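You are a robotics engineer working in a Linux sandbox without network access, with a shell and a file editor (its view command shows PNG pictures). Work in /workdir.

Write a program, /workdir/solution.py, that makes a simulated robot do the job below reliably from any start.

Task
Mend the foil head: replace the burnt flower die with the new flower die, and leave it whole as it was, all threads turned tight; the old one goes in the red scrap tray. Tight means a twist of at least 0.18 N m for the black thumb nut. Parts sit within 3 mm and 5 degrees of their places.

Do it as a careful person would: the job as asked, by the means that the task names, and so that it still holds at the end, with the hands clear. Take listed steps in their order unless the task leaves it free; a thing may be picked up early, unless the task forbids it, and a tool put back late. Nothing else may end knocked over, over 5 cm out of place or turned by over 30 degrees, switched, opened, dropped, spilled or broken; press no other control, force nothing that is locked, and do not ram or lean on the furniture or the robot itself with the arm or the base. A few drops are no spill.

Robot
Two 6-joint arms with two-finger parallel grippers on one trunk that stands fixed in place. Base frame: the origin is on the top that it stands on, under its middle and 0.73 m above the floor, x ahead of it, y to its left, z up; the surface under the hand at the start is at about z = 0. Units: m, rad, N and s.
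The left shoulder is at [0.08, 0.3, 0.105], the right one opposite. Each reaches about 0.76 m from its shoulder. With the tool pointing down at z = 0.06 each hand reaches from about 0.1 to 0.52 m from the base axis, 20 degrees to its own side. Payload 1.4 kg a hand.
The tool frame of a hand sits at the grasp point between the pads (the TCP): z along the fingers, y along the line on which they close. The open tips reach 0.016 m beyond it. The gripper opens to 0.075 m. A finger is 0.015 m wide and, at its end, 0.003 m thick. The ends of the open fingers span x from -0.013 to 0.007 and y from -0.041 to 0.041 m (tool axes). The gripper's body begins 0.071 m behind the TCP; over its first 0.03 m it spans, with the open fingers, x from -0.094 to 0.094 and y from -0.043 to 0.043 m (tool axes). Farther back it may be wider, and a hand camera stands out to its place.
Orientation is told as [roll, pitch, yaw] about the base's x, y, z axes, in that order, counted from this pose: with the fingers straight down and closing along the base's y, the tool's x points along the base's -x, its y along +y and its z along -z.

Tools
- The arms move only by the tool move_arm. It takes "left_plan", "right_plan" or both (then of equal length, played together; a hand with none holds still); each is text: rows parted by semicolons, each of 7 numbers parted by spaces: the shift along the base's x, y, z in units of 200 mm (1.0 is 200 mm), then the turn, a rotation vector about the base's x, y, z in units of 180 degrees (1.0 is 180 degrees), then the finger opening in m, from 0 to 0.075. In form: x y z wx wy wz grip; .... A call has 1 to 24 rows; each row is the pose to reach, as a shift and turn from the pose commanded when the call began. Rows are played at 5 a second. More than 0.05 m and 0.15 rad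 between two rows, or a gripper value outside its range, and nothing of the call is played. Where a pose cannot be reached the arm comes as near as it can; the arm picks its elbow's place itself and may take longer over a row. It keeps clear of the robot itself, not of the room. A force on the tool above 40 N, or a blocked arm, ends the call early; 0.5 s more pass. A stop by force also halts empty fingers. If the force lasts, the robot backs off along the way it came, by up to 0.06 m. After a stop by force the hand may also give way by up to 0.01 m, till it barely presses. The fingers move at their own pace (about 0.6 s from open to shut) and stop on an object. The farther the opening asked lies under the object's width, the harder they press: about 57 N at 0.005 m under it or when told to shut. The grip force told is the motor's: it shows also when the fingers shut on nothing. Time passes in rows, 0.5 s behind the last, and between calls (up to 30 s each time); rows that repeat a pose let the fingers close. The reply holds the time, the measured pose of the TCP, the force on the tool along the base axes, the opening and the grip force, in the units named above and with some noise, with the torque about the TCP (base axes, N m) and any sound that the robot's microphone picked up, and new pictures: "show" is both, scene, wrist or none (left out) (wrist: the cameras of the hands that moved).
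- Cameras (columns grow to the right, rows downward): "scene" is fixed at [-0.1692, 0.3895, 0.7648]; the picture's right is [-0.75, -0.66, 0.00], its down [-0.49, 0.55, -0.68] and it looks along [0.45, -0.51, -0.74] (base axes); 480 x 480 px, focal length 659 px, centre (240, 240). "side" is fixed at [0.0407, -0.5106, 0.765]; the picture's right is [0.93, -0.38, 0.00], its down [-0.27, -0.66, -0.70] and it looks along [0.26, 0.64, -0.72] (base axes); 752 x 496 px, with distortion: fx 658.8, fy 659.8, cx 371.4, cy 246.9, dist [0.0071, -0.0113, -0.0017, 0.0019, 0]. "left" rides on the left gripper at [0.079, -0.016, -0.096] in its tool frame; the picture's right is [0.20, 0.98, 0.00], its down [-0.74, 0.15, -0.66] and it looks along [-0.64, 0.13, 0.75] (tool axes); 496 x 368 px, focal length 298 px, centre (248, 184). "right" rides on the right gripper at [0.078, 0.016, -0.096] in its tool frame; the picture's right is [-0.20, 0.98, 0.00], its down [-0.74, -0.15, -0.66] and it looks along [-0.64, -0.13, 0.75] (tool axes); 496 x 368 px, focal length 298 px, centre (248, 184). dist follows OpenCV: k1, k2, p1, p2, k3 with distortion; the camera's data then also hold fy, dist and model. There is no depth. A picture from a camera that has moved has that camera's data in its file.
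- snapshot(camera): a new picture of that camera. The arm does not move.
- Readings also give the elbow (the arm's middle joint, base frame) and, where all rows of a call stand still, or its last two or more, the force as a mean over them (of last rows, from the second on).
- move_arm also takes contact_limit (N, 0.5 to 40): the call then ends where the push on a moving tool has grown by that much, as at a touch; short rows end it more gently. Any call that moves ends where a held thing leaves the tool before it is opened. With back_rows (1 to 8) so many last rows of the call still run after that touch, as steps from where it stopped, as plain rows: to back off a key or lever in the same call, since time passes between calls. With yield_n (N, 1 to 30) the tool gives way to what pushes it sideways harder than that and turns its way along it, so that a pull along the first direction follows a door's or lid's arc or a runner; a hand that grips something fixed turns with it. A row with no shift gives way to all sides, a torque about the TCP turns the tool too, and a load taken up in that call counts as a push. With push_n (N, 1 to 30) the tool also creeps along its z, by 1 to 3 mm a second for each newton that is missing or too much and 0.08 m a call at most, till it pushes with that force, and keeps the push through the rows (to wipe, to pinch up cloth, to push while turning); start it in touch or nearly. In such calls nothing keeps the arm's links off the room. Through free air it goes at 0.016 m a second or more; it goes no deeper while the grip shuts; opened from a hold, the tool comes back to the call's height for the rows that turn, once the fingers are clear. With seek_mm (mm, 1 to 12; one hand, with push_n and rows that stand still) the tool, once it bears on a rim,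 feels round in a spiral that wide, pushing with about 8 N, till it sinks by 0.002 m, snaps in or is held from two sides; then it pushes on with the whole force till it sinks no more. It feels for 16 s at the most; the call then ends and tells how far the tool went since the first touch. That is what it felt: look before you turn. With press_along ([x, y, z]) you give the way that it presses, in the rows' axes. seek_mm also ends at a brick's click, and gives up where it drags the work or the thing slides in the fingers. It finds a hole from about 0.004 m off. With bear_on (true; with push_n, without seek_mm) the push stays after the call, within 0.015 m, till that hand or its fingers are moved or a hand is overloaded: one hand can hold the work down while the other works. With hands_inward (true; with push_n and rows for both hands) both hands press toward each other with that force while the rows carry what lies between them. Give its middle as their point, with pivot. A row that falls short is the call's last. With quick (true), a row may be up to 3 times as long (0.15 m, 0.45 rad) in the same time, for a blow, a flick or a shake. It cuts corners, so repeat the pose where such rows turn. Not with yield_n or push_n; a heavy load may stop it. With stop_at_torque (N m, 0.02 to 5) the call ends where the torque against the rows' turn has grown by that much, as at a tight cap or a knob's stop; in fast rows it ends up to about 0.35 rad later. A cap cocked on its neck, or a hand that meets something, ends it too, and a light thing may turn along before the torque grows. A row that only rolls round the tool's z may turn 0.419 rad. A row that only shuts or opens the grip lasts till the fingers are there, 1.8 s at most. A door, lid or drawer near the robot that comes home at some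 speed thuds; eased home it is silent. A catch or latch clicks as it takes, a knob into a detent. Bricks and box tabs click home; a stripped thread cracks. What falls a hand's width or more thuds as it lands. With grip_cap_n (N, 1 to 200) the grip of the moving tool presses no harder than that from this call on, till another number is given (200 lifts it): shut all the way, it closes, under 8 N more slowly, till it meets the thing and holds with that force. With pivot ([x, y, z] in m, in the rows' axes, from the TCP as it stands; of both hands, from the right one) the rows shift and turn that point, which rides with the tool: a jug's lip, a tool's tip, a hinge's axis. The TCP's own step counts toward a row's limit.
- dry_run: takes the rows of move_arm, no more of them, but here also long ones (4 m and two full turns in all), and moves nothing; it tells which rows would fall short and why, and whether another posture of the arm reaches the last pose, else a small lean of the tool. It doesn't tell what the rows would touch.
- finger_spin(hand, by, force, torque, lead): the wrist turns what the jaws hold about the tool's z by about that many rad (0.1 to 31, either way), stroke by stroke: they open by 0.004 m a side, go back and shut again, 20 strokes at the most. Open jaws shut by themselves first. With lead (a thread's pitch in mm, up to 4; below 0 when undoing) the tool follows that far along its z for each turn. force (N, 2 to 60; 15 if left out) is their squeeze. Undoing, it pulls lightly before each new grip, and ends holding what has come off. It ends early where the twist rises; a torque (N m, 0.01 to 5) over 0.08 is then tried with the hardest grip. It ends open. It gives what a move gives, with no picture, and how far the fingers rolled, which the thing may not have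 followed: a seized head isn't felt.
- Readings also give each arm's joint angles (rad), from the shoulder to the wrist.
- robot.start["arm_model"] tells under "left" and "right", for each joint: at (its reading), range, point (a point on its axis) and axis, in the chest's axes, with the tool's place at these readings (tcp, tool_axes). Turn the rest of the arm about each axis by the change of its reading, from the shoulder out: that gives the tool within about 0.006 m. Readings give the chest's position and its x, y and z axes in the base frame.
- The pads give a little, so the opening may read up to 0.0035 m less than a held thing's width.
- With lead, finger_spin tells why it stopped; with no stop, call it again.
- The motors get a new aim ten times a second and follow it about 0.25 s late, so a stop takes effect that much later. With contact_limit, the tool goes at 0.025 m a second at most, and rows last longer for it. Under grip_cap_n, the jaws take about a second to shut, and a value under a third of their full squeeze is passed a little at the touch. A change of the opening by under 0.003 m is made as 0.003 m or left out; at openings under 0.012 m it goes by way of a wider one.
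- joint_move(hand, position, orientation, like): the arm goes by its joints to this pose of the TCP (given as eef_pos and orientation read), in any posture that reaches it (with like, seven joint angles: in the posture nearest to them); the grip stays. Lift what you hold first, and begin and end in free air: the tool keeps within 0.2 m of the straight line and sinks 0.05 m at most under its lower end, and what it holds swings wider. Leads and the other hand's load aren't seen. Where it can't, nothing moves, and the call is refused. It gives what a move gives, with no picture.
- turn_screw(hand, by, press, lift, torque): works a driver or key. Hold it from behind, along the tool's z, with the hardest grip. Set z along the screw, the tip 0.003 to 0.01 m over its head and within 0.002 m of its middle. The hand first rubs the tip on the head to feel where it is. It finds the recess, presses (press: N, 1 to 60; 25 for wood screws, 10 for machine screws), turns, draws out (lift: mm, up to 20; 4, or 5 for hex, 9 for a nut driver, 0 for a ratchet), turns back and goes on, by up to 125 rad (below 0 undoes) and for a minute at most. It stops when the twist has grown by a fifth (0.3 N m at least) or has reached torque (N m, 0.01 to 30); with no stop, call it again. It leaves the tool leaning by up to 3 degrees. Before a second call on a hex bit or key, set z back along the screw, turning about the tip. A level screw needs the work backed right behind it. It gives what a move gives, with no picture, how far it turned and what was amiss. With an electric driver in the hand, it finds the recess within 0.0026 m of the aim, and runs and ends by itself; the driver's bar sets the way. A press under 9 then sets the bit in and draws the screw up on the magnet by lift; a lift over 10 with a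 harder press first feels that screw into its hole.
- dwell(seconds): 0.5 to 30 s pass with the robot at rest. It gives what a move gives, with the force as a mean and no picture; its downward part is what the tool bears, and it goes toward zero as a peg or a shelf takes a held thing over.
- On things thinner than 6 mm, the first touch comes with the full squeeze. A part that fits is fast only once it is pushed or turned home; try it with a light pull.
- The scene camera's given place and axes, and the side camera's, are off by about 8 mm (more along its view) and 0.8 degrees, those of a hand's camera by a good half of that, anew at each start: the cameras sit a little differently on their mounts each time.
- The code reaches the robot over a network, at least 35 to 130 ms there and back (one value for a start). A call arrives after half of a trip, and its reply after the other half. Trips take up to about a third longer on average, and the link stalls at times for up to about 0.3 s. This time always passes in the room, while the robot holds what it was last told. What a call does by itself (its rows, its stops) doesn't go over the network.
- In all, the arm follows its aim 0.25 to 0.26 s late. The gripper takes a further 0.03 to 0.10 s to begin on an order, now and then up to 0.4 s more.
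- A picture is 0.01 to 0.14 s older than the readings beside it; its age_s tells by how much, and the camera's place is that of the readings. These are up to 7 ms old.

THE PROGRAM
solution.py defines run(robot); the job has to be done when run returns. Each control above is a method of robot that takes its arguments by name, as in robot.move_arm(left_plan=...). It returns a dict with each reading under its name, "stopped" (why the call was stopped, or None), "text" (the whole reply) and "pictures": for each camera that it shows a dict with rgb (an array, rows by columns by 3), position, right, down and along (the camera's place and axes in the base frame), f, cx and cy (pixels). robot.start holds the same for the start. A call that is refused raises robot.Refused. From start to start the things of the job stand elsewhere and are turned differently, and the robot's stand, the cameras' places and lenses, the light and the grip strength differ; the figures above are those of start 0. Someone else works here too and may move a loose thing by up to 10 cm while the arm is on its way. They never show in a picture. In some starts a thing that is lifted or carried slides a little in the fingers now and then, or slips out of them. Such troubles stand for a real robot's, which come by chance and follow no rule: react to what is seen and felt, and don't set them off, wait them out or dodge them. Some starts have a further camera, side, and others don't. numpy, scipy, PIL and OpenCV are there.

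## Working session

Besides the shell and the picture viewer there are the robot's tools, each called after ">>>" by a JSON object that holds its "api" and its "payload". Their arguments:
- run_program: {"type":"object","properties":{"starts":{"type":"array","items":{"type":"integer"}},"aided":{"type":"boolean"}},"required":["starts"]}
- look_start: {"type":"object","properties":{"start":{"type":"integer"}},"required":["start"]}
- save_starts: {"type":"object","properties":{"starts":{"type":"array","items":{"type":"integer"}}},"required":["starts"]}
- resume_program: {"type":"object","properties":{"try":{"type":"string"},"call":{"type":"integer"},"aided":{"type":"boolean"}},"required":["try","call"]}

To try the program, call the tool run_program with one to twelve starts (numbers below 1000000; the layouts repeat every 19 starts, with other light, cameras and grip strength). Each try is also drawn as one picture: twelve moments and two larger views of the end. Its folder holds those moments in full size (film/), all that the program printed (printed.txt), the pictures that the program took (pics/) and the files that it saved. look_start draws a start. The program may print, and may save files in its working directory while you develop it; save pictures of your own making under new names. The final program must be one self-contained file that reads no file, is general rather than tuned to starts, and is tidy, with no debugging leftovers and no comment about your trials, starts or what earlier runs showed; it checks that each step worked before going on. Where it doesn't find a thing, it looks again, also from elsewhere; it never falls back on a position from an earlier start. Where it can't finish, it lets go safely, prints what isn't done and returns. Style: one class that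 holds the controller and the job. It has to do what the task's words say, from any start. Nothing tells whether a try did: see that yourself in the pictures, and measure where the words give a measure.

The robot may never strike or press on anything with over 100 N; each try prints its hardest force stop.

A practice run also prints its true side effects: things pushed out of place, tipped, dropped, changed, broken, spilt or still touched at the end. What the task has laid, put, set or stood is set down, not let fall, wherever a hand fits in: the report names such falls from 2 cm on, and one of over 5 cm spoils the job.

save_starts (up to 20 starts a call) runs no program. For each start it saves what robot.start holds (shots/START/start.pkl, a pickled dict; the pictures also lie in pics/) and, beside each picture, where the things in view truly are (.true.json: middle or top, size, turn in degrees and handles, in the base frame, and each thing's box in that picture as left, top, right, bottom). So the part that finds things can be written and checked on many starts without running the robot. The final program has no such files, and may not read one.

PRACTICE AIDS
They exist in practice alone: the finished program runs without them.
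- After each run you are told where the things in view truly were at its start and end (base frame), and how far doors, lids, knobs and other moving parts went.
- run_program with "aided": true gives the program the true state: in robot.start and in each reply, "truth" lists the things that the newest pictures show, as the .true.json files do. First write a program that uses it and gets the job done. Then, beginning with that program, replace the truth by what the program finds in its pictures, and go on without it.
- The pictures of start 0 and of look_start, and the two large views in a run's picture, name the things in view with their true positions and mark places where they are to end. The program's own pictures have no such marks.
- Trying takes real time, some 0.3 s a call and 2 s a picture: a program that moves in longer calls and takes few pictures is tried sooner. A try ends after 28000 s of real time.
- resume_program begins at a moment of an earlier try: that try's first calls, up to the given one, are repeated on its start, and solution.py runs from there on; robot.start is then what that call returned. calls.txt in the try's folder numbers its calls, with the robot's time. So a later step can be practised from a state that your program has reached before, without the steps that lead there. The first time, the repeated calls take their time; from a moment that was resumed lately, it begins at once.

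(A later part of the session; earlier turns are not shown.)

```bash
cd /workdir && cat dev/loop.sh; echo ----; cat dev/e16base.py; echo ----; cat dev/e16.py; echo ----; cat dev/e17.py | head -60; echo ----; cat dev/e18.py | head -60; echo; echo ----; cat dev/replay.py; echo ----; cat dev/lee.py
```

```text
#!/bin/bash
# usage: loop.sh WHICH COUNT SEED
cd /workdir && sed -i -E "s/^SEED=.*/SEED=$3;WHICH='$1';COUNT=$2;SPREAD=(.035,.045)/" dev/e14.py && ./mk.sh e14 && tail -1 solution.py
----
import zlib,base64
class Again(Dev):
    """practice only: takes up the search for a dropped nut at a saved moment"""
    def find_things(s):
        super().find_things();s.leeway=np.frombuffer(zlib.decompress(base64.b64decode(LEEWAY)),np.int8).reshape(160,330)*.004
    def mend(s):
        for h in SIDE: s.arms[h].grip=.07;s.set_grip(h,OPEN)
        s.recover();s.persist(s.get_ready)
        n=min(s.nuts,key=lambda n:n.pose[1,3]*SIGN);n.where='lost'
        s.persist(s.lay_aside,n);s.note('RESULT',n.pose[:3,3]*1e3);s.withdraw()
def run(robot):
    d=Again(robot)
    try: d.mend()
    except Exception: d.note(traceback.format_exc());print(traceback.format_exc()[-200:])
    finally: d.save()
----
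import zlib,base64
class Again(Dev):
    """practice only: takes up the search for a dropped nut at a saved moment"""
    def find_things(s):
        super().find_things();s.leeway=np.frombuffer(zlib.decompress(base64.b64decode(LEEWAY)),np.int8).reshape(160,330)*.004
    def mend(s):
        for h in SIDE: s.arms[h].grip=.07;s.set_grip(h,OPEN)
        s.recover();s.persist(s.get_ready)
        n=min(s.nuts,key=lambda n:n.pose[1,3]*SIGN);n.where='lost'
        s.persist(s.lay_aside,n);s.note('RESULT',n.pose[:3,3]*1e3);s.withdraw()
def run(robot):
    d=Again(robot)
    try: d.mend()
    except Exception: d.note(traceback.format_exc());print(traceback.format_exc()[-200:])
    finally: d.save()
SIGN=1;LEEWAY=b'eJy1nWd7XEWygJ+RnAPGWZKzDRgHMHD//2+4G4ANZAzsLsGSnBRn5p7urhz6HLPc+rDewSN55j1V1dVV1dXbz1+8fPV6Z2d3b//gcL5YzlZWjxw9dvzEyVOnz5w9+9ZbZ8+cPnXyxPFjR4+srsyWi/nh4eHB/j6+ucmKkFWWIyhHSY5VOX78BP7+c2+fv3Dx4oXzb59r/xL9U/XfOtjf2915/erli/oZ5Ufkzzj8ivI7Ll26eOHC+fNvv33u3Lm3Ijnrxb9p+OH6G87hD5w5c/r0qeFjnTxx4vjxYygEo37A+gmfb28/509pSNavakgu5gPLg4Fl/U5NZlICqEeOGKbHyu9HDJpk/ZfqP9UhSZ9R/I4KslCIoRUmTkK27UHgDyiOrBGkVvQJNcnCBj8lotQkl4VlUcuDyr3KUkoE1WlpQ8kKVXTpnH5m5nP6z6iUsj6NCpIZWDntJWTbHgT+gOIoVMI9a0cSnrdAqb5fZTlvLAeUVRZCQqhWS49YhWoqaZ6Zsh1jN8oFNZIMMoRWmDiJ2MKDwB/QHIXrsv4nJqlQSptrLBfA8rDJXEgE1WmpU6jATRrT0b58GZGsINGxBXLSS8QWlJF+QHEUrms2RtKj5C9Yf9UMTLy6y4Nq5UICqF5LHYYGAR5Z6M5zZ84PA/T6dAitMjESsgVlpB9QHKXvWhpP/tyuODHK9g3rr5vNpLsclh4hEVSnpQ7DeaOSimT7lL0Aoz2M8wQygtaYGPFvaXqK3OubNEehFA2BXLzlh4xRwleEX7mi3eW+lAiq1VKDoaK0K/eKtZznPg6yan2uRmz1s3pojYkR/xbQU+COEY/kKJSCIkJ43FuslD2UrOar2l0WtdxDCaAaLdVODpXSrdxj3jxTa/qkgRy14t8CegrcIeDRHFkpyp9SKbeEUmYo6UnLJ8QmXh5Lk709B1VpKf1yjLMgOLckl2MRhiPJi/+J4wG0hsSIfwvoKXCngIc4oiYeIk65LG6R5YyhxA+p3CU/liK7LE5N/a/mOMiR1J9x8JNTSLIbctAaEi3BO46y9vIP8Mow/MPlG8+bhS2WOlTbbEo5jvKUjgjYxPErv369I8QQlb94ddUG557knF2QWHJSkmbxt9AAiRb/BlRT5I4BD0QrjV3TxBZCyFjtVSE5AeUZy5JNnMzw1WsWQ1TEWDKiJJSpTjaUNTTvkrSLfyQzLf4Nq1J76Qdok1w2dUtca+q3UUq5uQn2PYaSAozjOiISDu0Viya6qzMePgUR+klEWVni5+uTpCgqlHRfKz4WaS/+wAwTN4dVK+ErH/L/HT5l/ZjPNrfeAKVxlyZcEaKIctyPX8KQCNbu9nubB35df9NOJzL32/ZQkn2t+FirrL3tB5jkHGI4QbJ9yrbk7jybivIMZZiEidsQmkQS5bgfv0SXZPPB7CqL6VTtbp8t3C16pV5EEu9rxcdCi0buQidBEWaQE5hzTAlPfHMw73GUzaNZlo7kcxJBVGgTfImUJO9KZ0tCWVkWh7uXZzCCJSuSeF/LH4tdAOot+EmIhJvbRLL4aABl5bi9PYqykgSWYOIByW0UQVTE/Rg+OJJ26V2ZIUqOVsXnckmQcPEPJNzX0sfSLgA4rqCGw3JJCyLpNXj0LfjaVX8ylLTMnqUcQYfkFjycRlTE/e07jK29GuUh7aH0pzo6EpDOmZq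QaF+LaAnMHNboynGVve5sBeLLpbBvXhy3wRSbT6vuKEbZdsmYt/Ik2by3pXDcvwcBekbyLO1KEeUCTYdje5H4k8nikOS+l2hfK345ulBY2gtHGQkM/+4qJ9TYHTQEz2F5aOssBIDR82+fuuVSfRAtl5znWprX2GlBen+PorUSo2ClNtK2/RbHPF8nbgvGZA+klTezhn3QKsebqysMr34PXByHf6wZNWLE71vU/zBYJlttKU5uUxj0wkpDubObx4MqlUOLGa+O6ktiVp/37RnJXStuC0ZklfNp6rja9ua8Y+L4CuOglRXWyeocCSPYILhkt8zWolFeAwR56aX5jbFcDiVzMKpsWcC6Ps5p+QxUMiW5Y8VuwQisdj6gjjVfJHbxFF/NDzE2pyBjD74jYIRHgxG90UkoGmU1QJRXsbzu5xcFSt7xUUpwDhHfjLaass6bk3xtxGzBeCvWvj0H/lUdS26IM0tHOL6Siz26N/aNZNSIUdjScchjtIJcXAO0z919hR5JrGepqBLTMOXj8i6E4zJUyR7J4JGKLRg95aaXMvA/CvlKkfGFPR0Gp3MRBDUAwjceYEKW4wBaJ7loFLnJwBc5s+qRZK3kWseRVbHnoJ2xSsmZiprzkwKleKie5WtZ24CP13LoWIWgFDRtmA7nMjCPfCNjnIm0jSwa+aU7Wh+9q89JYpVVRJWYccItHCaRxP4VVDIj2YIzl55qBmJtPujxOMGlNJFaoU08roWwp418I2EUtnRSF406gZuPPRhvTvKiqno3m6ISM+UT26ehCjJ0ssQkyebMet0MxBhM6HtaHbfC5HQfZrQ4+G8gX4e+ETGSLXFprrHsbSaCgJjxpiQvXbygokrV9sA5blBIABk3w+gEp0vjg4Fog4l9zyksfYuvq0jCd6teJPSNhBFtiUtzwLKzwY12aWKblpG8dFEVCGUrjqi7SJBg2yHJZeB26KHu7u6o2BzZBs/5jN3RLVo2bbnk4L9mq169Cn0jYRQ1IlE0Gr6LXHHSfEuIt0eSo0rVHiZqgc2yCSRqc57glBtCYYxqv7i3l/se1xgFtW6h9C2D+nIe+kbEeMxV2kAtREo1zwHGeBOSly+ZjpSTvG5yfRoVkkF6kpzgtEkKWiD2VA6DnE9EUunkjCxblgJrOPBiEfpGxOgqbeSqOM+Q56UTvCnJi6pL6hR1U4ieiZNk2dDmRm7BJTi938Gg5WCft9nANvU9tIOl8pDKUtXYv1WalrFvBIyu0sbLZ1IxCbL6Fm/YIXXp8uVLunOPO3xkH88pC5J1WSc4g2QvBtLQtMgGk/sesf4d5eo0ZU7bWvOyVj8hX2R9ozRpWWnjkA4/crd+F+ONuvYGkpd1Nyl1naneMrRsAnn5slVKXhxcfWGJXTicjlwsOr6nPk1a+46IxewQXS6mE7dXSNXIN1qTFpU2uc0IK8tTyqM+wVhJXgGUwPIsdUKqfsczpJAA8gqRpB4MXhzcI4QunJYOoRA79T1QaqF4DJ4Qen7uCnq+vcX9CNQqY02a1Ao34qsSZbfPIcHrm1ELyYqyrOCSpezGpa7bBvJiBdlIir4gvTiYRyjapLBO2/E9XEqlPQKUHF1XEOskKWVg0ujq5jIdU1i6DpygQyTC6xukC8mrgJJZYte86AuvneDNsivIq1dIKc3yHYnIibRS4opfM0VxQ5T3UR9Iqxa64+b5NvpJcpTepOHHapJw4Sy83w+W4HVN+wXk1YpSsjynTy3Q6YRm2RVk+SGhlDKTFAjnRJqTgXxT4ntUPRrfJ7GoEpaMJLFVRps0qbJKW9PC0+9RTPCaJEQjuXb16hXNsh7oOCfPeJQ65Hm27KvDD125HC7fiUhfs9pcX+Z7VBsU0kMnMXOdiXJ3g60y2qTJvYpSSrNw2pPnfbMJXpWEOI8k19YqSsUScQLFxpFArq2tr1WldMt3IsrXFGXIfY9pzVtiKwG4BXf2Qey4uVVGmfQhLflU3msWzh0aeS93gtcmIS5VLOtrVS1JLwtMxIkUSyrzIlr2AHJ9TXhKlUlK7MM4mdz3iI5wqHlDSFqWJHfO5fk2Z4GQpjVppEgVOLRw2aGRni+I8Z40SYiqkusb68AS9LLABJxNLlSMjWMBub6+sQFK6TJJsWht7fmeE7zSgCnPD7HLasWfc3m+zZlJomlMGpNiWIEjC1cdGtmZlwSvSUJcbiQ3NMsCE3A2uVgxlmi8Wfb6xrUNpZQikxSL1tae79EnZ6iZl3TSquQWZ8uJpjFpTNRiBQ4t3HZoxOewErwmCVFBFi4DSrbxAhNwNrmEGJtlb2xcu3bNKGXvHMlJq60d3yN2w6Bc5QRSi+eJpFTJLU44EU1j0lQ8EP0ZtPDIzcr0Y25yq3KBvOTGtesDGNbLChNwNrncMIKHHEBevw4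kXSYpFqOtue9R/YOgXFQM1yThNM4Wp5Y48aRNWpVi2MKDDo3JRy/FVuWCsO0BTGUJetloNpxNGkXiWN+/sS6W7+55u9NeW1Pfo/oHcT+DxfCVVUtyALkVpbrjkgwn8XnhMamIqceB1ValgawqeePGDcGy0Ww4mzSKhWMDWd4vPOXIGdAzXlsz36Oz5LifwUzRatha5nOxWUlGd9GEzbWhhHjFVqXFM+uVzM2byLLArDQbziZAsSxNRSFv3LhZSLJ9988ln/XammmvyZLDfoZruFHjqMvFxjUDV+mKywiRhHjVVuUq2PaNm7duIkuECTibrBPGxrG8uyolo+yclQ+0NXPtUZYcV5y6yQyamYl5kN7WGWeXyo8bfKyEdNVWpQWGxVZv3rqFLAEm4gTZQIyVY3n3jett+b4qM0nx0wu0NdZenwiZcRTUHGXQYC93NRqpqRkEqfy4mcJIANdtVSrIopK3b99mlgUm4ES51jA2fbx163ZDuSFRXsifntfWUHt9IoQrDrh46yiois3FyvxSXooR+ybXAmDEs8UgW25VGshbt+/cIZaNZsOJ0igix9t3bt+62RYdRCl2mbF9WCfj9Vb3cUJmbIZVVAgoVWTexORiZXZJp+3CVH5YbtXi0FKQLbcqBeSgknfu3m0sb90Emg0nClAsdj1wrG+9eeM6obwid5mheWTaSlqrjj8ekXlJ2Pw1BVK7xSYmF5vWDJZOMJcXFGSkWLIcZIutCoIcSDaWBWal2XCiAMXiBep77zT7bijX9C7TS0dbUWltv7vMZ7YlvDk1kVTbbe0cOyYXm9UMXDoUM5pRQUbJ5VjMVgVB3rt3r7IsMCvNhhMFKBZ1HN52r6K82VBu2F2ml1xbQWd9iVLk2DGPAcebuAmjtXPs6lxsWjMIU/mrwXQQyH6zXIlFb1UY5DvvEMxKs+FEAYoV4/Dee0V/GaXeZXrJtbWpbDD7gOs+SzhdR6edFniaoLVz7OlcbFozCFP5nMszBRkRAq5djUVvVRjku+8iy0az4UQBio3jIBIlsUyfXq6tVWOjVg7cdWMtEjqsVqgNA/fZB/s6F5vVDOJMPubyrEquyRBwLRa9VblFIN97r7AsMCVOFKRYML47vPEeobzhdplOOtpqquZy9oGuj8/xxAMfT4YhNQc6F5vVDOJUvqgj6ILMOkeA65nIrQqDHEgWlgWmxIlyDygWjOWNiPJWsMt00tFWkXYPWt7EcKRDTvTC+gP538NDnYvNagZxKl/XEVT2myLAjUzkVuU2g7w/SIPZaDacKO8AxYKxvE+gdLtMJx1fczUhibkLPqa4gPQkrD8LrEnM5yoXm9YM4lS+rCPogkxNkPnA2gfZGGLfRZDvD9JgVpqAkwQoFuDD+94jAyeW1/On1/E1GUnMXeDR2dZwAIeXZzAZA/5X5WLTmkGcyjd1BKmSLYi2gXUQZINC3h3UbUA04HnwAGBWmg0nC1CswBnl3Tt+l+mlo60JScpd4HFu3I20gxn11RL/V+Vis5pBlst3dQRM2tYEmQ+sgyAbODLIhw8fPGCaDScLUnzQ3lQN/J17d+/6XaaXVFtjkngiCJdujqOhTm7Ca+4T0Smn8VLMKdvyJAsydRftAusgyG6x4Tt1rWkgHz1sMB+8TzhZiOLD8i5Cec/vMp2k2upJyhNBNGyJZxdCndyE17KsIlNM46WY06blSRVkaoToAusgyL4LClnWmgby8aNHBabEyUIU65sAZVNLs8t0kmmrJGn7OGTP22yF4ugWGJrwWpX6sppBlswP6wiYtL3tA+sgyL53DxXy/oBpAPT4g8ePC0yJk+UhUHxU3tRQ3m8o7S7TSaKtohLk+ji0CfPsllDQ4cGyEdcMsmR+UEdYY5W84wLrKMgmjgiyyOPHCifLI6BY3ja8YQD9/n1US73LdJJo643rxrzNOXO9O4Y+Ld7jsZywoUxUM0iS+b7liQsyt1pkowPrKMiG2LBZdgH54SAGJ8tjoPhBeQ+gNCyzpxdrqyap+zgo1WsTDoZsE9OmgwWECaWYc77lSRRkCsl7NrCOguz3SCEHF1lAPhnkQ42T5YNG8cPhXYASLNztMp2E2sokXR8H54PczCbOhQk5Fmz5bB4vT4zGdYQbqJLv2MA6CLLvE8cCckD00SBPNE6WDxvFJ08+aiirs2SWYpdpJdRWShT7Pg41xUknZiGSNEItRWqYs87j5ZnRtI5wu6rkuzawDoLs9wXHBvLjjz/+SONkqf+t/OXwluHvCkpiqXeZVkJtvSOUUvVx2ClOslgww92NliQ1NqUUE7c8XRe2/e57HeHw8CGBLJQ+/uSTj6swTpb63/Cvn3zY1BJYql2mk0hbmaTu4/BTnLB0xQPBbDVmkaRrp5RiwpYnLsgUlbzfEQwP64IMCvl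koPTJJ//zSRGBk+VjIR+RhbdgXu0ynXht5ZS77uOIpjhhs+OCz6JYyUoI3VLMeGWr2jYkJBLB+FByrCCJYiAG7BNSy0dml+nEaKvYrus+jmSKU2uUoOLgnFOWmKYMylquGqOpXrQtjbmXfO/++w9SwfjwseSYEBPolHwIqxKwDLdFIFJbRQoJk8TreUKoHYA8pHlgML9UjV4a3iBLrVk1hon6enJ35S4kH2aC8eEHjeOTHjGDjoQX9cePHyfbIhDWVpPWpMJFh+Sh6L+g/0CjlxrJRXAjha3GAM6wx6EXTTalfPgoFowPPwSOPWIBuijaDLdFD/Um/r5PtVMxLUlSolPkbl5+zWTD0XmmHAOV5EtB3013hwNK+ch+Xxdke3gfJBKRs08ofG6As27TffkHC7xhknIpAyA5klF0984pnR6TbJnmNaWQurumt+tuJCvKCEpX3WL4Dl3Pa/gfbLmjd21JUjYdxNeiyHyQPFQ2Q50sa096cL2lx3THzXnXn9jJBLVSYVNKh20MXuIRLLrRlUz89kqyZdltmfyqtDl/VY/KB6m9I46rK2tPnySDJIXUXYid7OSdu55kz1ZHlS1ANym6av/y4wqy2nbQusGLqTmVG5+7Fq+oCN637nXVmYhHXNXx1ixjziSFefdsdVTZAnRTI/4KsqlktW3fTiSOS+oUpbnKpR3OXqHXrbOgBe3dFQdBCoVU3dppFSdec3q2OqpsAbqpu1BUybpu341a3MRimh5/xDPJSy7lwMl7nA+URUEKJCnk6dNqDEBSWdTmPcXNjSpbgG5qZuQD8pJo27btUiymwZHcWnCgCjgMXpPB5rB0yz2OI6lB8kDUk3KiVVjtNiSnuLlRZQvQTc7WaZUMW4F5MfXd0a0IlpFsp2+CfbeIzB3I0zQ7OkgRC6XUJB8mRpvDy1JxYa5sQgb5sVVJ154uF1PXsc/kqOR9lML2w9ZjlbfurenDGayQ4vRf0hXEJGHNmeLmRpUtzItNrGpQLHlP5n/WwkXAnyJhcpbsjEma/KTaLKoDQ1Ih5USrqFPNKCUT7NnqmLKF6CZX2lAlOSfpjvHIxdTM/2rk5MReeA2b7mLdARBBUiQ/9eg47Ps7FnkFQ1IlYabCywppQZlrUvWXjDtMSb7tFlM9kw4LtNw6elROxq8rTmakV666hPxpVkiaaBW7BUVSEuza6oiyhegmdyQ8kCSDNLm9hExcaLaA+FG1jh47JjNFJQrKF46oSMQXkawES1VIUhPs2eqIsoXoJnfJ2PUmPoIrFlNOX+AUF7o/B8/YE8kamcfBTJ3v4QqXQiFXZjJ86pA0BHu2OqJsIbrpnVtKJeNyoh78QEUcdbuh7M2l2kTNAScBdsmBu5lG3C2zgpumMZKWYM9WR5QtRDe9m9AadzyqQI53YOPmBRyHSKqRVu18drzpq6UZLmuowz6rOKZtAkmnfD1bHVG2EN0bdLh6klHbhR1fDreHifNwqjljRum11SgRgUePVKlNnVGBDfsYSa98PVsdUbYQ3Rt0XVPyotcKpHaIFATRAn5UDIzkzFC1/FWfHOOioS3/ijMqi0U/r9lIeuXr2eqIsoXopp4EGAw8XLl9e5rYIVJgLknyYmRaWmzCVjUFmMnYPLsTD531Sd72ytez1RFli9FNP50SG3fUMklqhv93SYPrjsrFCLPm7W2qiGAbVeSNkALkgi6Q6JKUGjjFzY0oW4xu8ompjGTUxsuMVvB00xKnyYnFaIF12/oTsrB13jRPqQhIDObFloQ+SaWBU9xch5h4GRxXmnCKr6zgXZLs/WaKERyss9E5xD88SHqxEE1nqr2v/Td1bQ0nPw4nkNQaOMnN5comXvoTdJNOlpYYfZQkJsUFI+gUoLuvOH1O74KTOqK1T7WcNpimxVUk5PpVi4Gk1sBJbi5XNvFy5NBz2qVUWhAnkISeivr1WkcaIFuaBWaG9RvsG4K2PjfTpK1Bvu0acx/dOjlM/rkWKF/PzeXKJl7mLUpZnxItO5NILuj2m4pqwWRtzySTrAfyLsrKgmjNb3FRcBQAch/hFXPqsJ3WwCluLlc28dKffrd9iPFUiLvtFPM4yTkfr5sf4o3IhzzDj2Uxx0sXy+QaO/laFw2j4yn4xDpViw1/FHOKm8uVTbz0ExlsyBH0KdEp/CkkD+u4qkOYojJHsnN33SVckdPmYeyZEo0tGkZHpuJr71R+0h8PnuLmcmUTL+28Bd+v7fqUOBiaRpInxx/AH/s8dU6Pq8FBYXu7u+6GAF00jI/x6bv6gpy5P7I+xc3lyiZeuhkg9gyB71PiFXwqSbzNgP4QU+fkCCX4ow7j1pUFOuqJeTa7rs1oYZPDJ00dJxqjMMXN5comX9qpNPZci+1TUvNKpuok3LBBf+BlTFr2cbpXmdA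i8rgizcm5X/2viJCA7upzVYtwtMcUN5cqm3pp5yTZs1Zu8p2aoTPRT+7jVD4czieuhRGj5sQ9Ma/lARSR5qSRxDFJtu2gahGOm5nk5jJlUy/t6C57/s/0KeljBBPiSbruCaaXtoGR0XWXMJUFLsiReVyR5jyGkAKSMgCKJkCHI5AmublM2dRLO03OnEnVfUq2aXt8jyMvYefrsew1TzCSk+98evVK53GPiooPGK7zk9q2g6pFOJZrkpvLlE29tAMOzTlpmbL2Tduj+26Jkq9ze/XaXj3m7iF7+ZbO49LhRuJkGgmXwRXKSiWzUXFT3FymbOqlOWNuz+6re7F80/ZYLoivR5XXNb58Za/DM3fjvXz5Ql9xuIqHG9l2dYtMtfDASZJKpuMLp7i5TNnUSzv4wMyTYCMJm7bH8pN6UjmORMRLkBN5WSb1nj2jnggebmSdMy0ySxMAcVAu7m6IRmpOcXOZsumXZhqHnfrMnylq2h7JmR+Rq05TyjKnEy/mTqReEA3VSTX9SvlB7SZFudLcwwn+PR3zOsXNJcpmXpoJMW4SOdhJ0rTdq+Mck6sO3iFaJ0PDZfGJ1EvLqagmZk7rtVku3a2I7gMgsm3T23bWK1/XzcXKZl6aqUV2Oj767mykRFpblJejKft+0W53f57K8JdbW9wzxTOn9V7QNRu5AOjtDKTUwCluLhn3ZF6aSVqmyQR9Tta03al3ix4Wtei0Kdtb26kMf7m5KXqmMKdk9zCCZOAk4RxzdZKmt02lRKa4uWQEmXlpB1BwH7h8xMnonVsjR7qpiYWCSpz83pPNzc1nukVF5MzYhqV1Wycp2zau+t62U4HyddxcMhbPAjRjEziPLdZJ37QdKKU90m2uJde3EWx25NmzZ7/JnqmZyOMK+5ZbnG4AFPS2nfTK13Fz8ahGBzA612GWwmDHYEmaI936Pjdt300pC69Efvvtt19Vz5QYgC60T67dMiQ3AVBgLerCigluLh4f6gDOjIgTXPXT5U3bFWXcP2lHNgRKWYDF8uuvv/6ie6aw/1zbt4gno12iDoC0Bz/ulS93c1bdTJuDR0dlAJoype6lNpkVo5Sqp9ceeTBBZVtzBpS/xvLLL7/8rBQS0iDWvsUeJ9klWpWUTYKOYOrmnLqZKpRFx2UAmnxW+ySybB+vOabPXHdI2KBSKmVhFsjPgyiFxMmz1r65OSt1kuElVPps0Kib8+pmqlAanZ5aP6ejRXkGWimlOPuQdO1Ypawkf47kP4NohYR0sbbvY1Fnud0lGpWUg6wtwczNBepmqlDpwP8DuElqlo5hNv1K8jwO3eemjyu6K9eA5H8C+fcgWiHhcuvAvoPTDtJJrvnNl7u4dsTNRepmqlASnbndA+9GkS4oOklASknrd3CJqAgqA5L/9vKvQZxCwnVhpn6YnMDhx93JUnmCkZuL1c1UoZKLUfbxE4tgyF/WKpRSnlvUC6VadBKS//Ly008/OYXEa+pdKBRlWyjXEiWp/AXfHTeXqNu+1b3oDqRSBkCSy6ijwTd20lladzBBXhKckfzJyY8//mgVsmTad3etq6w3YkbN/eAkE5XEJkFL0Lu5iJaoOTmAtg7AJG2XTdxsDOu32+qovryc5I9WfvjhB6uQJdO+A/eu2VRG0tzfDt0myXw1pCh3c/HdUFRzcgBN+l+RTIfNiNNrfL5JXSIa1r4jkj8Yefr0qVXIkmXf2TGuEjez2YnuzsxgmhGjCFo3F9ISNScPUGX/mST1v+drjiHpdjrTSD7V8v3331uFfPXy5avEvk8lUwbKbIJu0dMrn3VzMa2w9kSlExZJcqGa6PKzBNlJsckkv1fy3XffGYVs9QqJUnmdZPLFeCHeELTVzphWWHui0gmJI9ntorvua4z6pNhUkt9J+fbbbw+sQvJT3g/6TeNpLKNtNpZgqmpW3XztiUsnIJbkWGcn1yDSk2LTSH4r5JtvvtlXCkmlSBEKmdspowlBoyQdwUzVjLpFtScqnTRRJJfYbDOJZOek2CSS37B8/fXX2IzxuhZ1RXk8IRl2g42TtAQzVdPqFtaeqHRSRZCE5tEJpzJ8XcxctDyR5NckX331FTVjIEeO0CLrboN8TYfiFJKGYKZqilZce6LSSREgiSinncoYqTAel+dk+yS/Qvnyyy+pGaNGPzuijShacWCOr+manURSE8xUTdGKa09cOtncJJR48/DhNJJjJ8VGdotM8kuUL77AZowWRu6K1rZeN7nu5J5GUhHMVE3TimtPVDp59mxTKmXbWY6fyghKte6kWDeDIUl+AfLPf4KiQOSzJ9ste93ksqFuKklJMFU1RSuuPVHp5LdG8sVL+vC5HY2QdCfFOlk1TfKfTf7xj9b1giHkvmoB1rtFs1/gJs/JJAXBVNUUrbj2RKWTgSQ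oJRhU146mkDQtUGGm15L8R5W//51DMrrknGRhSmB6zCeewnoDkoJgpmqKVlx7otLJr00pAWW8w/0dJKkFKqw+eJJ/L/K3v2FERlkLkaQ2jZLurrBrNXH6JiSZYKZqilZce8LSyS9CKVUAPL7vnnBSzLvJlOTfBvn88229+M1V4SQ64CCPL9UDGm9EcjPRu5hWUntqpZNGUq7ezrbTXNB4tzkcTogTvZbk559//tln7omqI2WdbnLsk31TkrHexbSS2lOTn9G6xReYj9lRJ5w0iZflpAUHSH722aef+icqjzm6RklXh39zkqHeJbTi2lMVQzKy7V7OfKzbnA9/jS04BeSnn/71r9tm41o46pYlUwIzdbrfQTLSu5hWUnsqEpJ0hwmS3oHxbnM4IDtpwSkk//qXv5gPMmtdfbqNzpbApMf5PSQDvQtphdLqJilJ1yYSTsbsx5PUasZ9Qd0Fp5L8c/xIVWtn0Cipe+jemKTXu4hWLLVs0iFpbDuyo+AERPi54fDX+ILjSPKO1bYbmxLYmyyCSck4VjVJK5FSNRkhGTUcuypOvO82GWrZP9lbcARJ+0lcC7wpgWW9xpNLIVbvHK1Mnj59OkYyiCWVHU09KsY9+7V9sm/cf0qfqTkJaj7T5HBiaqHT0krl++/7JIMttxuLOWEchtnmkod/c5K+KKtKYPh0/wuSTtVUpS6V7/okkzSQVsnxES39reKbkQyOr4nPlLru31votJW6XDokR8bc87S3iYv3SMJ8Kkl3pNLa9n9NMoX3bUcSktEXiIYY1QmE/VFWzlH2o8kJJINjvmzbNyZ67qmFTkXrm1wcyd4XSAYQ9sarJY5yLC7/85/+t/tBgqKssO0/gGQC7+tUiORoGNQbLzphltUfTNKPQ9CXCf33JGN4X6XytVfKP5bk9E/+ZiSDER3ygqs/gGQI78tM/h9JvvknNyT/D1rNtVo='
----
def run(robot):
    d=Dev(robot);out=open('map.txt','w')
    for h in SIDE: d.park(h)
    def tryit(h,P):
        way=d.track(h,at_height(d.read_pose(h),TRAVEL_HEIGHT),at_height(P,TRAVEL_HEIGHT))[::-5][::-1]+[P]
        t=robot.dry_run(**d.plan(h,way))['text']
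        if 'every row' in t: return '   .  '
        m=re.search(r"fall short: row ([\d, ]+)",t);last=max(map(int,re.findall(r'\d+',m[1])))
        s=re.search(r'short by ([\d.]+) m and ([\d.]+)',t)
        return ('%s%s%2d/%-2d'%('B' if 'body' in t else 'J','l' if last==len(way) else 'e',float(s[1])*1e3,np.degrees(float(s[2]))))[:7]
    for bearing in (95,45):
      for z in (0.028,0.036):
        print('bearing',bearing,'z',z,file=out)
        for r in (.12,.13,.135,.14,.145,.15,.16):
            b=np.radians(bearing)
            print(r,*[tryit('right',pointing_down((.08+r*np.cos(b),-.3+r*np.sin(b),z),b+np.radians(roll))).ljust(7) for roll in range(-90,91,15)],file=out,flush=True)
    print('left',file=out)
    for y in (-.1,-.13,-.15,-.17):
        P=lambda roll:pointing_down((.07,y,.028),-np.pi/2+np.radians(roll))
        print(y,*[tryit('left',P(roll)).ljust(7) for roll in range(-90,91,15)],file=out,flush=True)
    print('post',file=out)
    for x in (.09,.1,.11,.12,.13):
        P=lambda roll:pointing_down((x,-.015,.028),-np.pi/2+np.radians(roll))
        print(x,*[tryit('left',P(roll)).ljust(7) for roll in range(-90,91,15)],file=out,flush=True)
----
def run(robot):
    rows=[np.array(r.split(),float) for r in '0.02311 -0.00110 0.10964 0.00086 -0.00638 0.00027 0.07500;-0.01707 -0.07470 0.06820 0.00074 -0.00383 -0.03998 0.07500;-0.03946 -0.13921 0.06741 0.00088 -0.00431 -0.07166 0.07500;-0.06159 -0.20388 0.06677 0.00088 -0.00478 -0.10335 0.07500;-0.08350 -0.26872 0.06625 0.00075 -0.00523 -0.13503 0.07500;-0.10521 -0.33377 0.06585 0.00050 -0.00566 -0.16672 0.07500;-0.12680 -0.39904 0.06554 0.00010 -0.00607 -0.19841 0.07500;-0.14831 -0.46457 0.06529 -0.00043 -0.00645 -0.23011 0.07500;-0.16981 -0.53040 0.06510 -0.00113 -0.00680 -0.26183 0.07500;-0.17899 -0.60124 0.06439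 -0.00197 -0.00769 -0.29355 0.07500;-0.18312 -0.67617 0.05924 -0.00317 -0.00695 -0.32527 0.07500;-0.21800 -0.73872 0.05168 -0.00507 -0.00146 -0.35696 0.07500;-0.22260 -0.73631 0.10029 -0.00489 -0.00276 -0.35698 0.07500;-0.24582 -0.80415 0.08573 -0.00684 0.00013 -0.38867 0.07500;-0.24561 -0.80423 0.09522 -0.00678 -0.00037 -0.38868 0.07500;-0.26864 -0.87276 0.09240 -0.00880 -0.00006 -0.42036 0.07500;-0.29183 -0.94168 0.09180 -0.01104 -0.00027 -0.45201 0.07500;-0.31465 -1.01008 0.09121 -0.01313 -0.00049 -0.48363 0.07500;-0.33569 -1.07643 0.09081 -0.01418 -0.00064 -0.51525 0.07500;-0.35643 -1.14285 0.09047 -0.01526 -0.00082 -0.54684 0.07500;-0.37691 -1.20934 0.09016 -0.01635 -0.00103 -0.57840 0.07500;-0.39719 -1.27588 0.08986 -0.01744 -0.00127 -0.60995 0.07500;-0.41733 -1.34247 0.08953 -0.01852 -0.00151 -0.64151 0.07500;-0.41653 -1.34318 0.14906 -0.01844 -0.00151 -0.64153 0.07500'.split(';')]
    last=np.eye(4);n=0
    for a in range(0,24,4):
        T=[nudge(np.eye(4),r[:6]*ROW_UNITS) for r in rows[a:a+4]]
        plan=';'.join(' '.join('%.5f'%v for v in np.r_[offset(t,last)/ROW_UNITS,.075]) for t in T);last=T[-1]
        o=robot.move_arm(left_plan=plan)
        print(o['left_eef_pos'],[l for l in o['text'].split('\n') if 'leant' in l])
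        for c in ('scene','side'):
            try: cv2.imwrite('s%d%s.png'%(n,c),robot.snapshot(camera=c)['pictures'][c]['rgb'][...,::-1])
            except Exception as e: pass
        n+=1

----
import pickle,os,sys
class Fake:
    class Refused(Exception): pass
    def __init__(s,log): s.log=log;s.i=0;s.start=log[0][2]
    def __getattr__(s,name):
        def f(**k):
            s.i+=1
            assert s.log[s.i][0]==name,(s.i,name,s.log[s.i][0])
            return s.log[s.i][2]
        return f
def replay(run,source=None,patch=None):
    log=pickle.load(open(f'/workdir/runs/{run}/log.pkl','rb'))
    g={'__name__':'sol'};exec(open(source or f'/workdir/runs/{run}/solution.py').read(),g)
    os.makedirs('/tmp/rp',exist_ok=True);os.chdir('/tmp/rp')
    views={}
    look=g['Job'].look
    def spy(s,*a,**k):
        v=look(s,*a,**k);views[len(s.log)-1]=v;v.job=s;return v
    g['Job'].look=spy;g['Dev'].save=lambda s:None
    if patch: patch(g)
    g['run'](Fake(log))
    return views
----
exec(open('lib.py').read())
from PIL import Image
it=[]
for r in sys.argv[1:]:
    L=np.load(f'/workdir/runs/{r}/leeway.npy');im=np.dstack([np.clip(128-L*1500,0,255)*(L<0),np.clip(60+L*1500,0,255)*(L>0),(abs(L)<.005)*255]).astype(np.uint8)
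    im[10::25,:]//=2;im[:,15::25]//=2
    log=load(r);t=truth_at(log,30,'leaflet')
    im=cv2.resize(im[::-1,::-1],None,fx=2,fy=2,interpolation=0)
    if t:
        t=t[0];print(r,t['centre'],t.get('size'),t['yaw'])
        s=np.array(t['size'][:2])/2;P=apply(flat(t['centre'],np.radians(t['yaw'])),[(a*s[0],b*s[1],0) for a,b in((1,1),(1,-1),(-1,-1),(-1,1))])
        cv2.polylines(im,[np.c_[(164-P[:,1]/CELL)*2,(149-P[:,0]/CELL)*2].astype(np.int32)],True,(255,255,255))
    it.append((r,Image.fromarray(im)))
montage(it,'/tmp/m.png',2,1)
```

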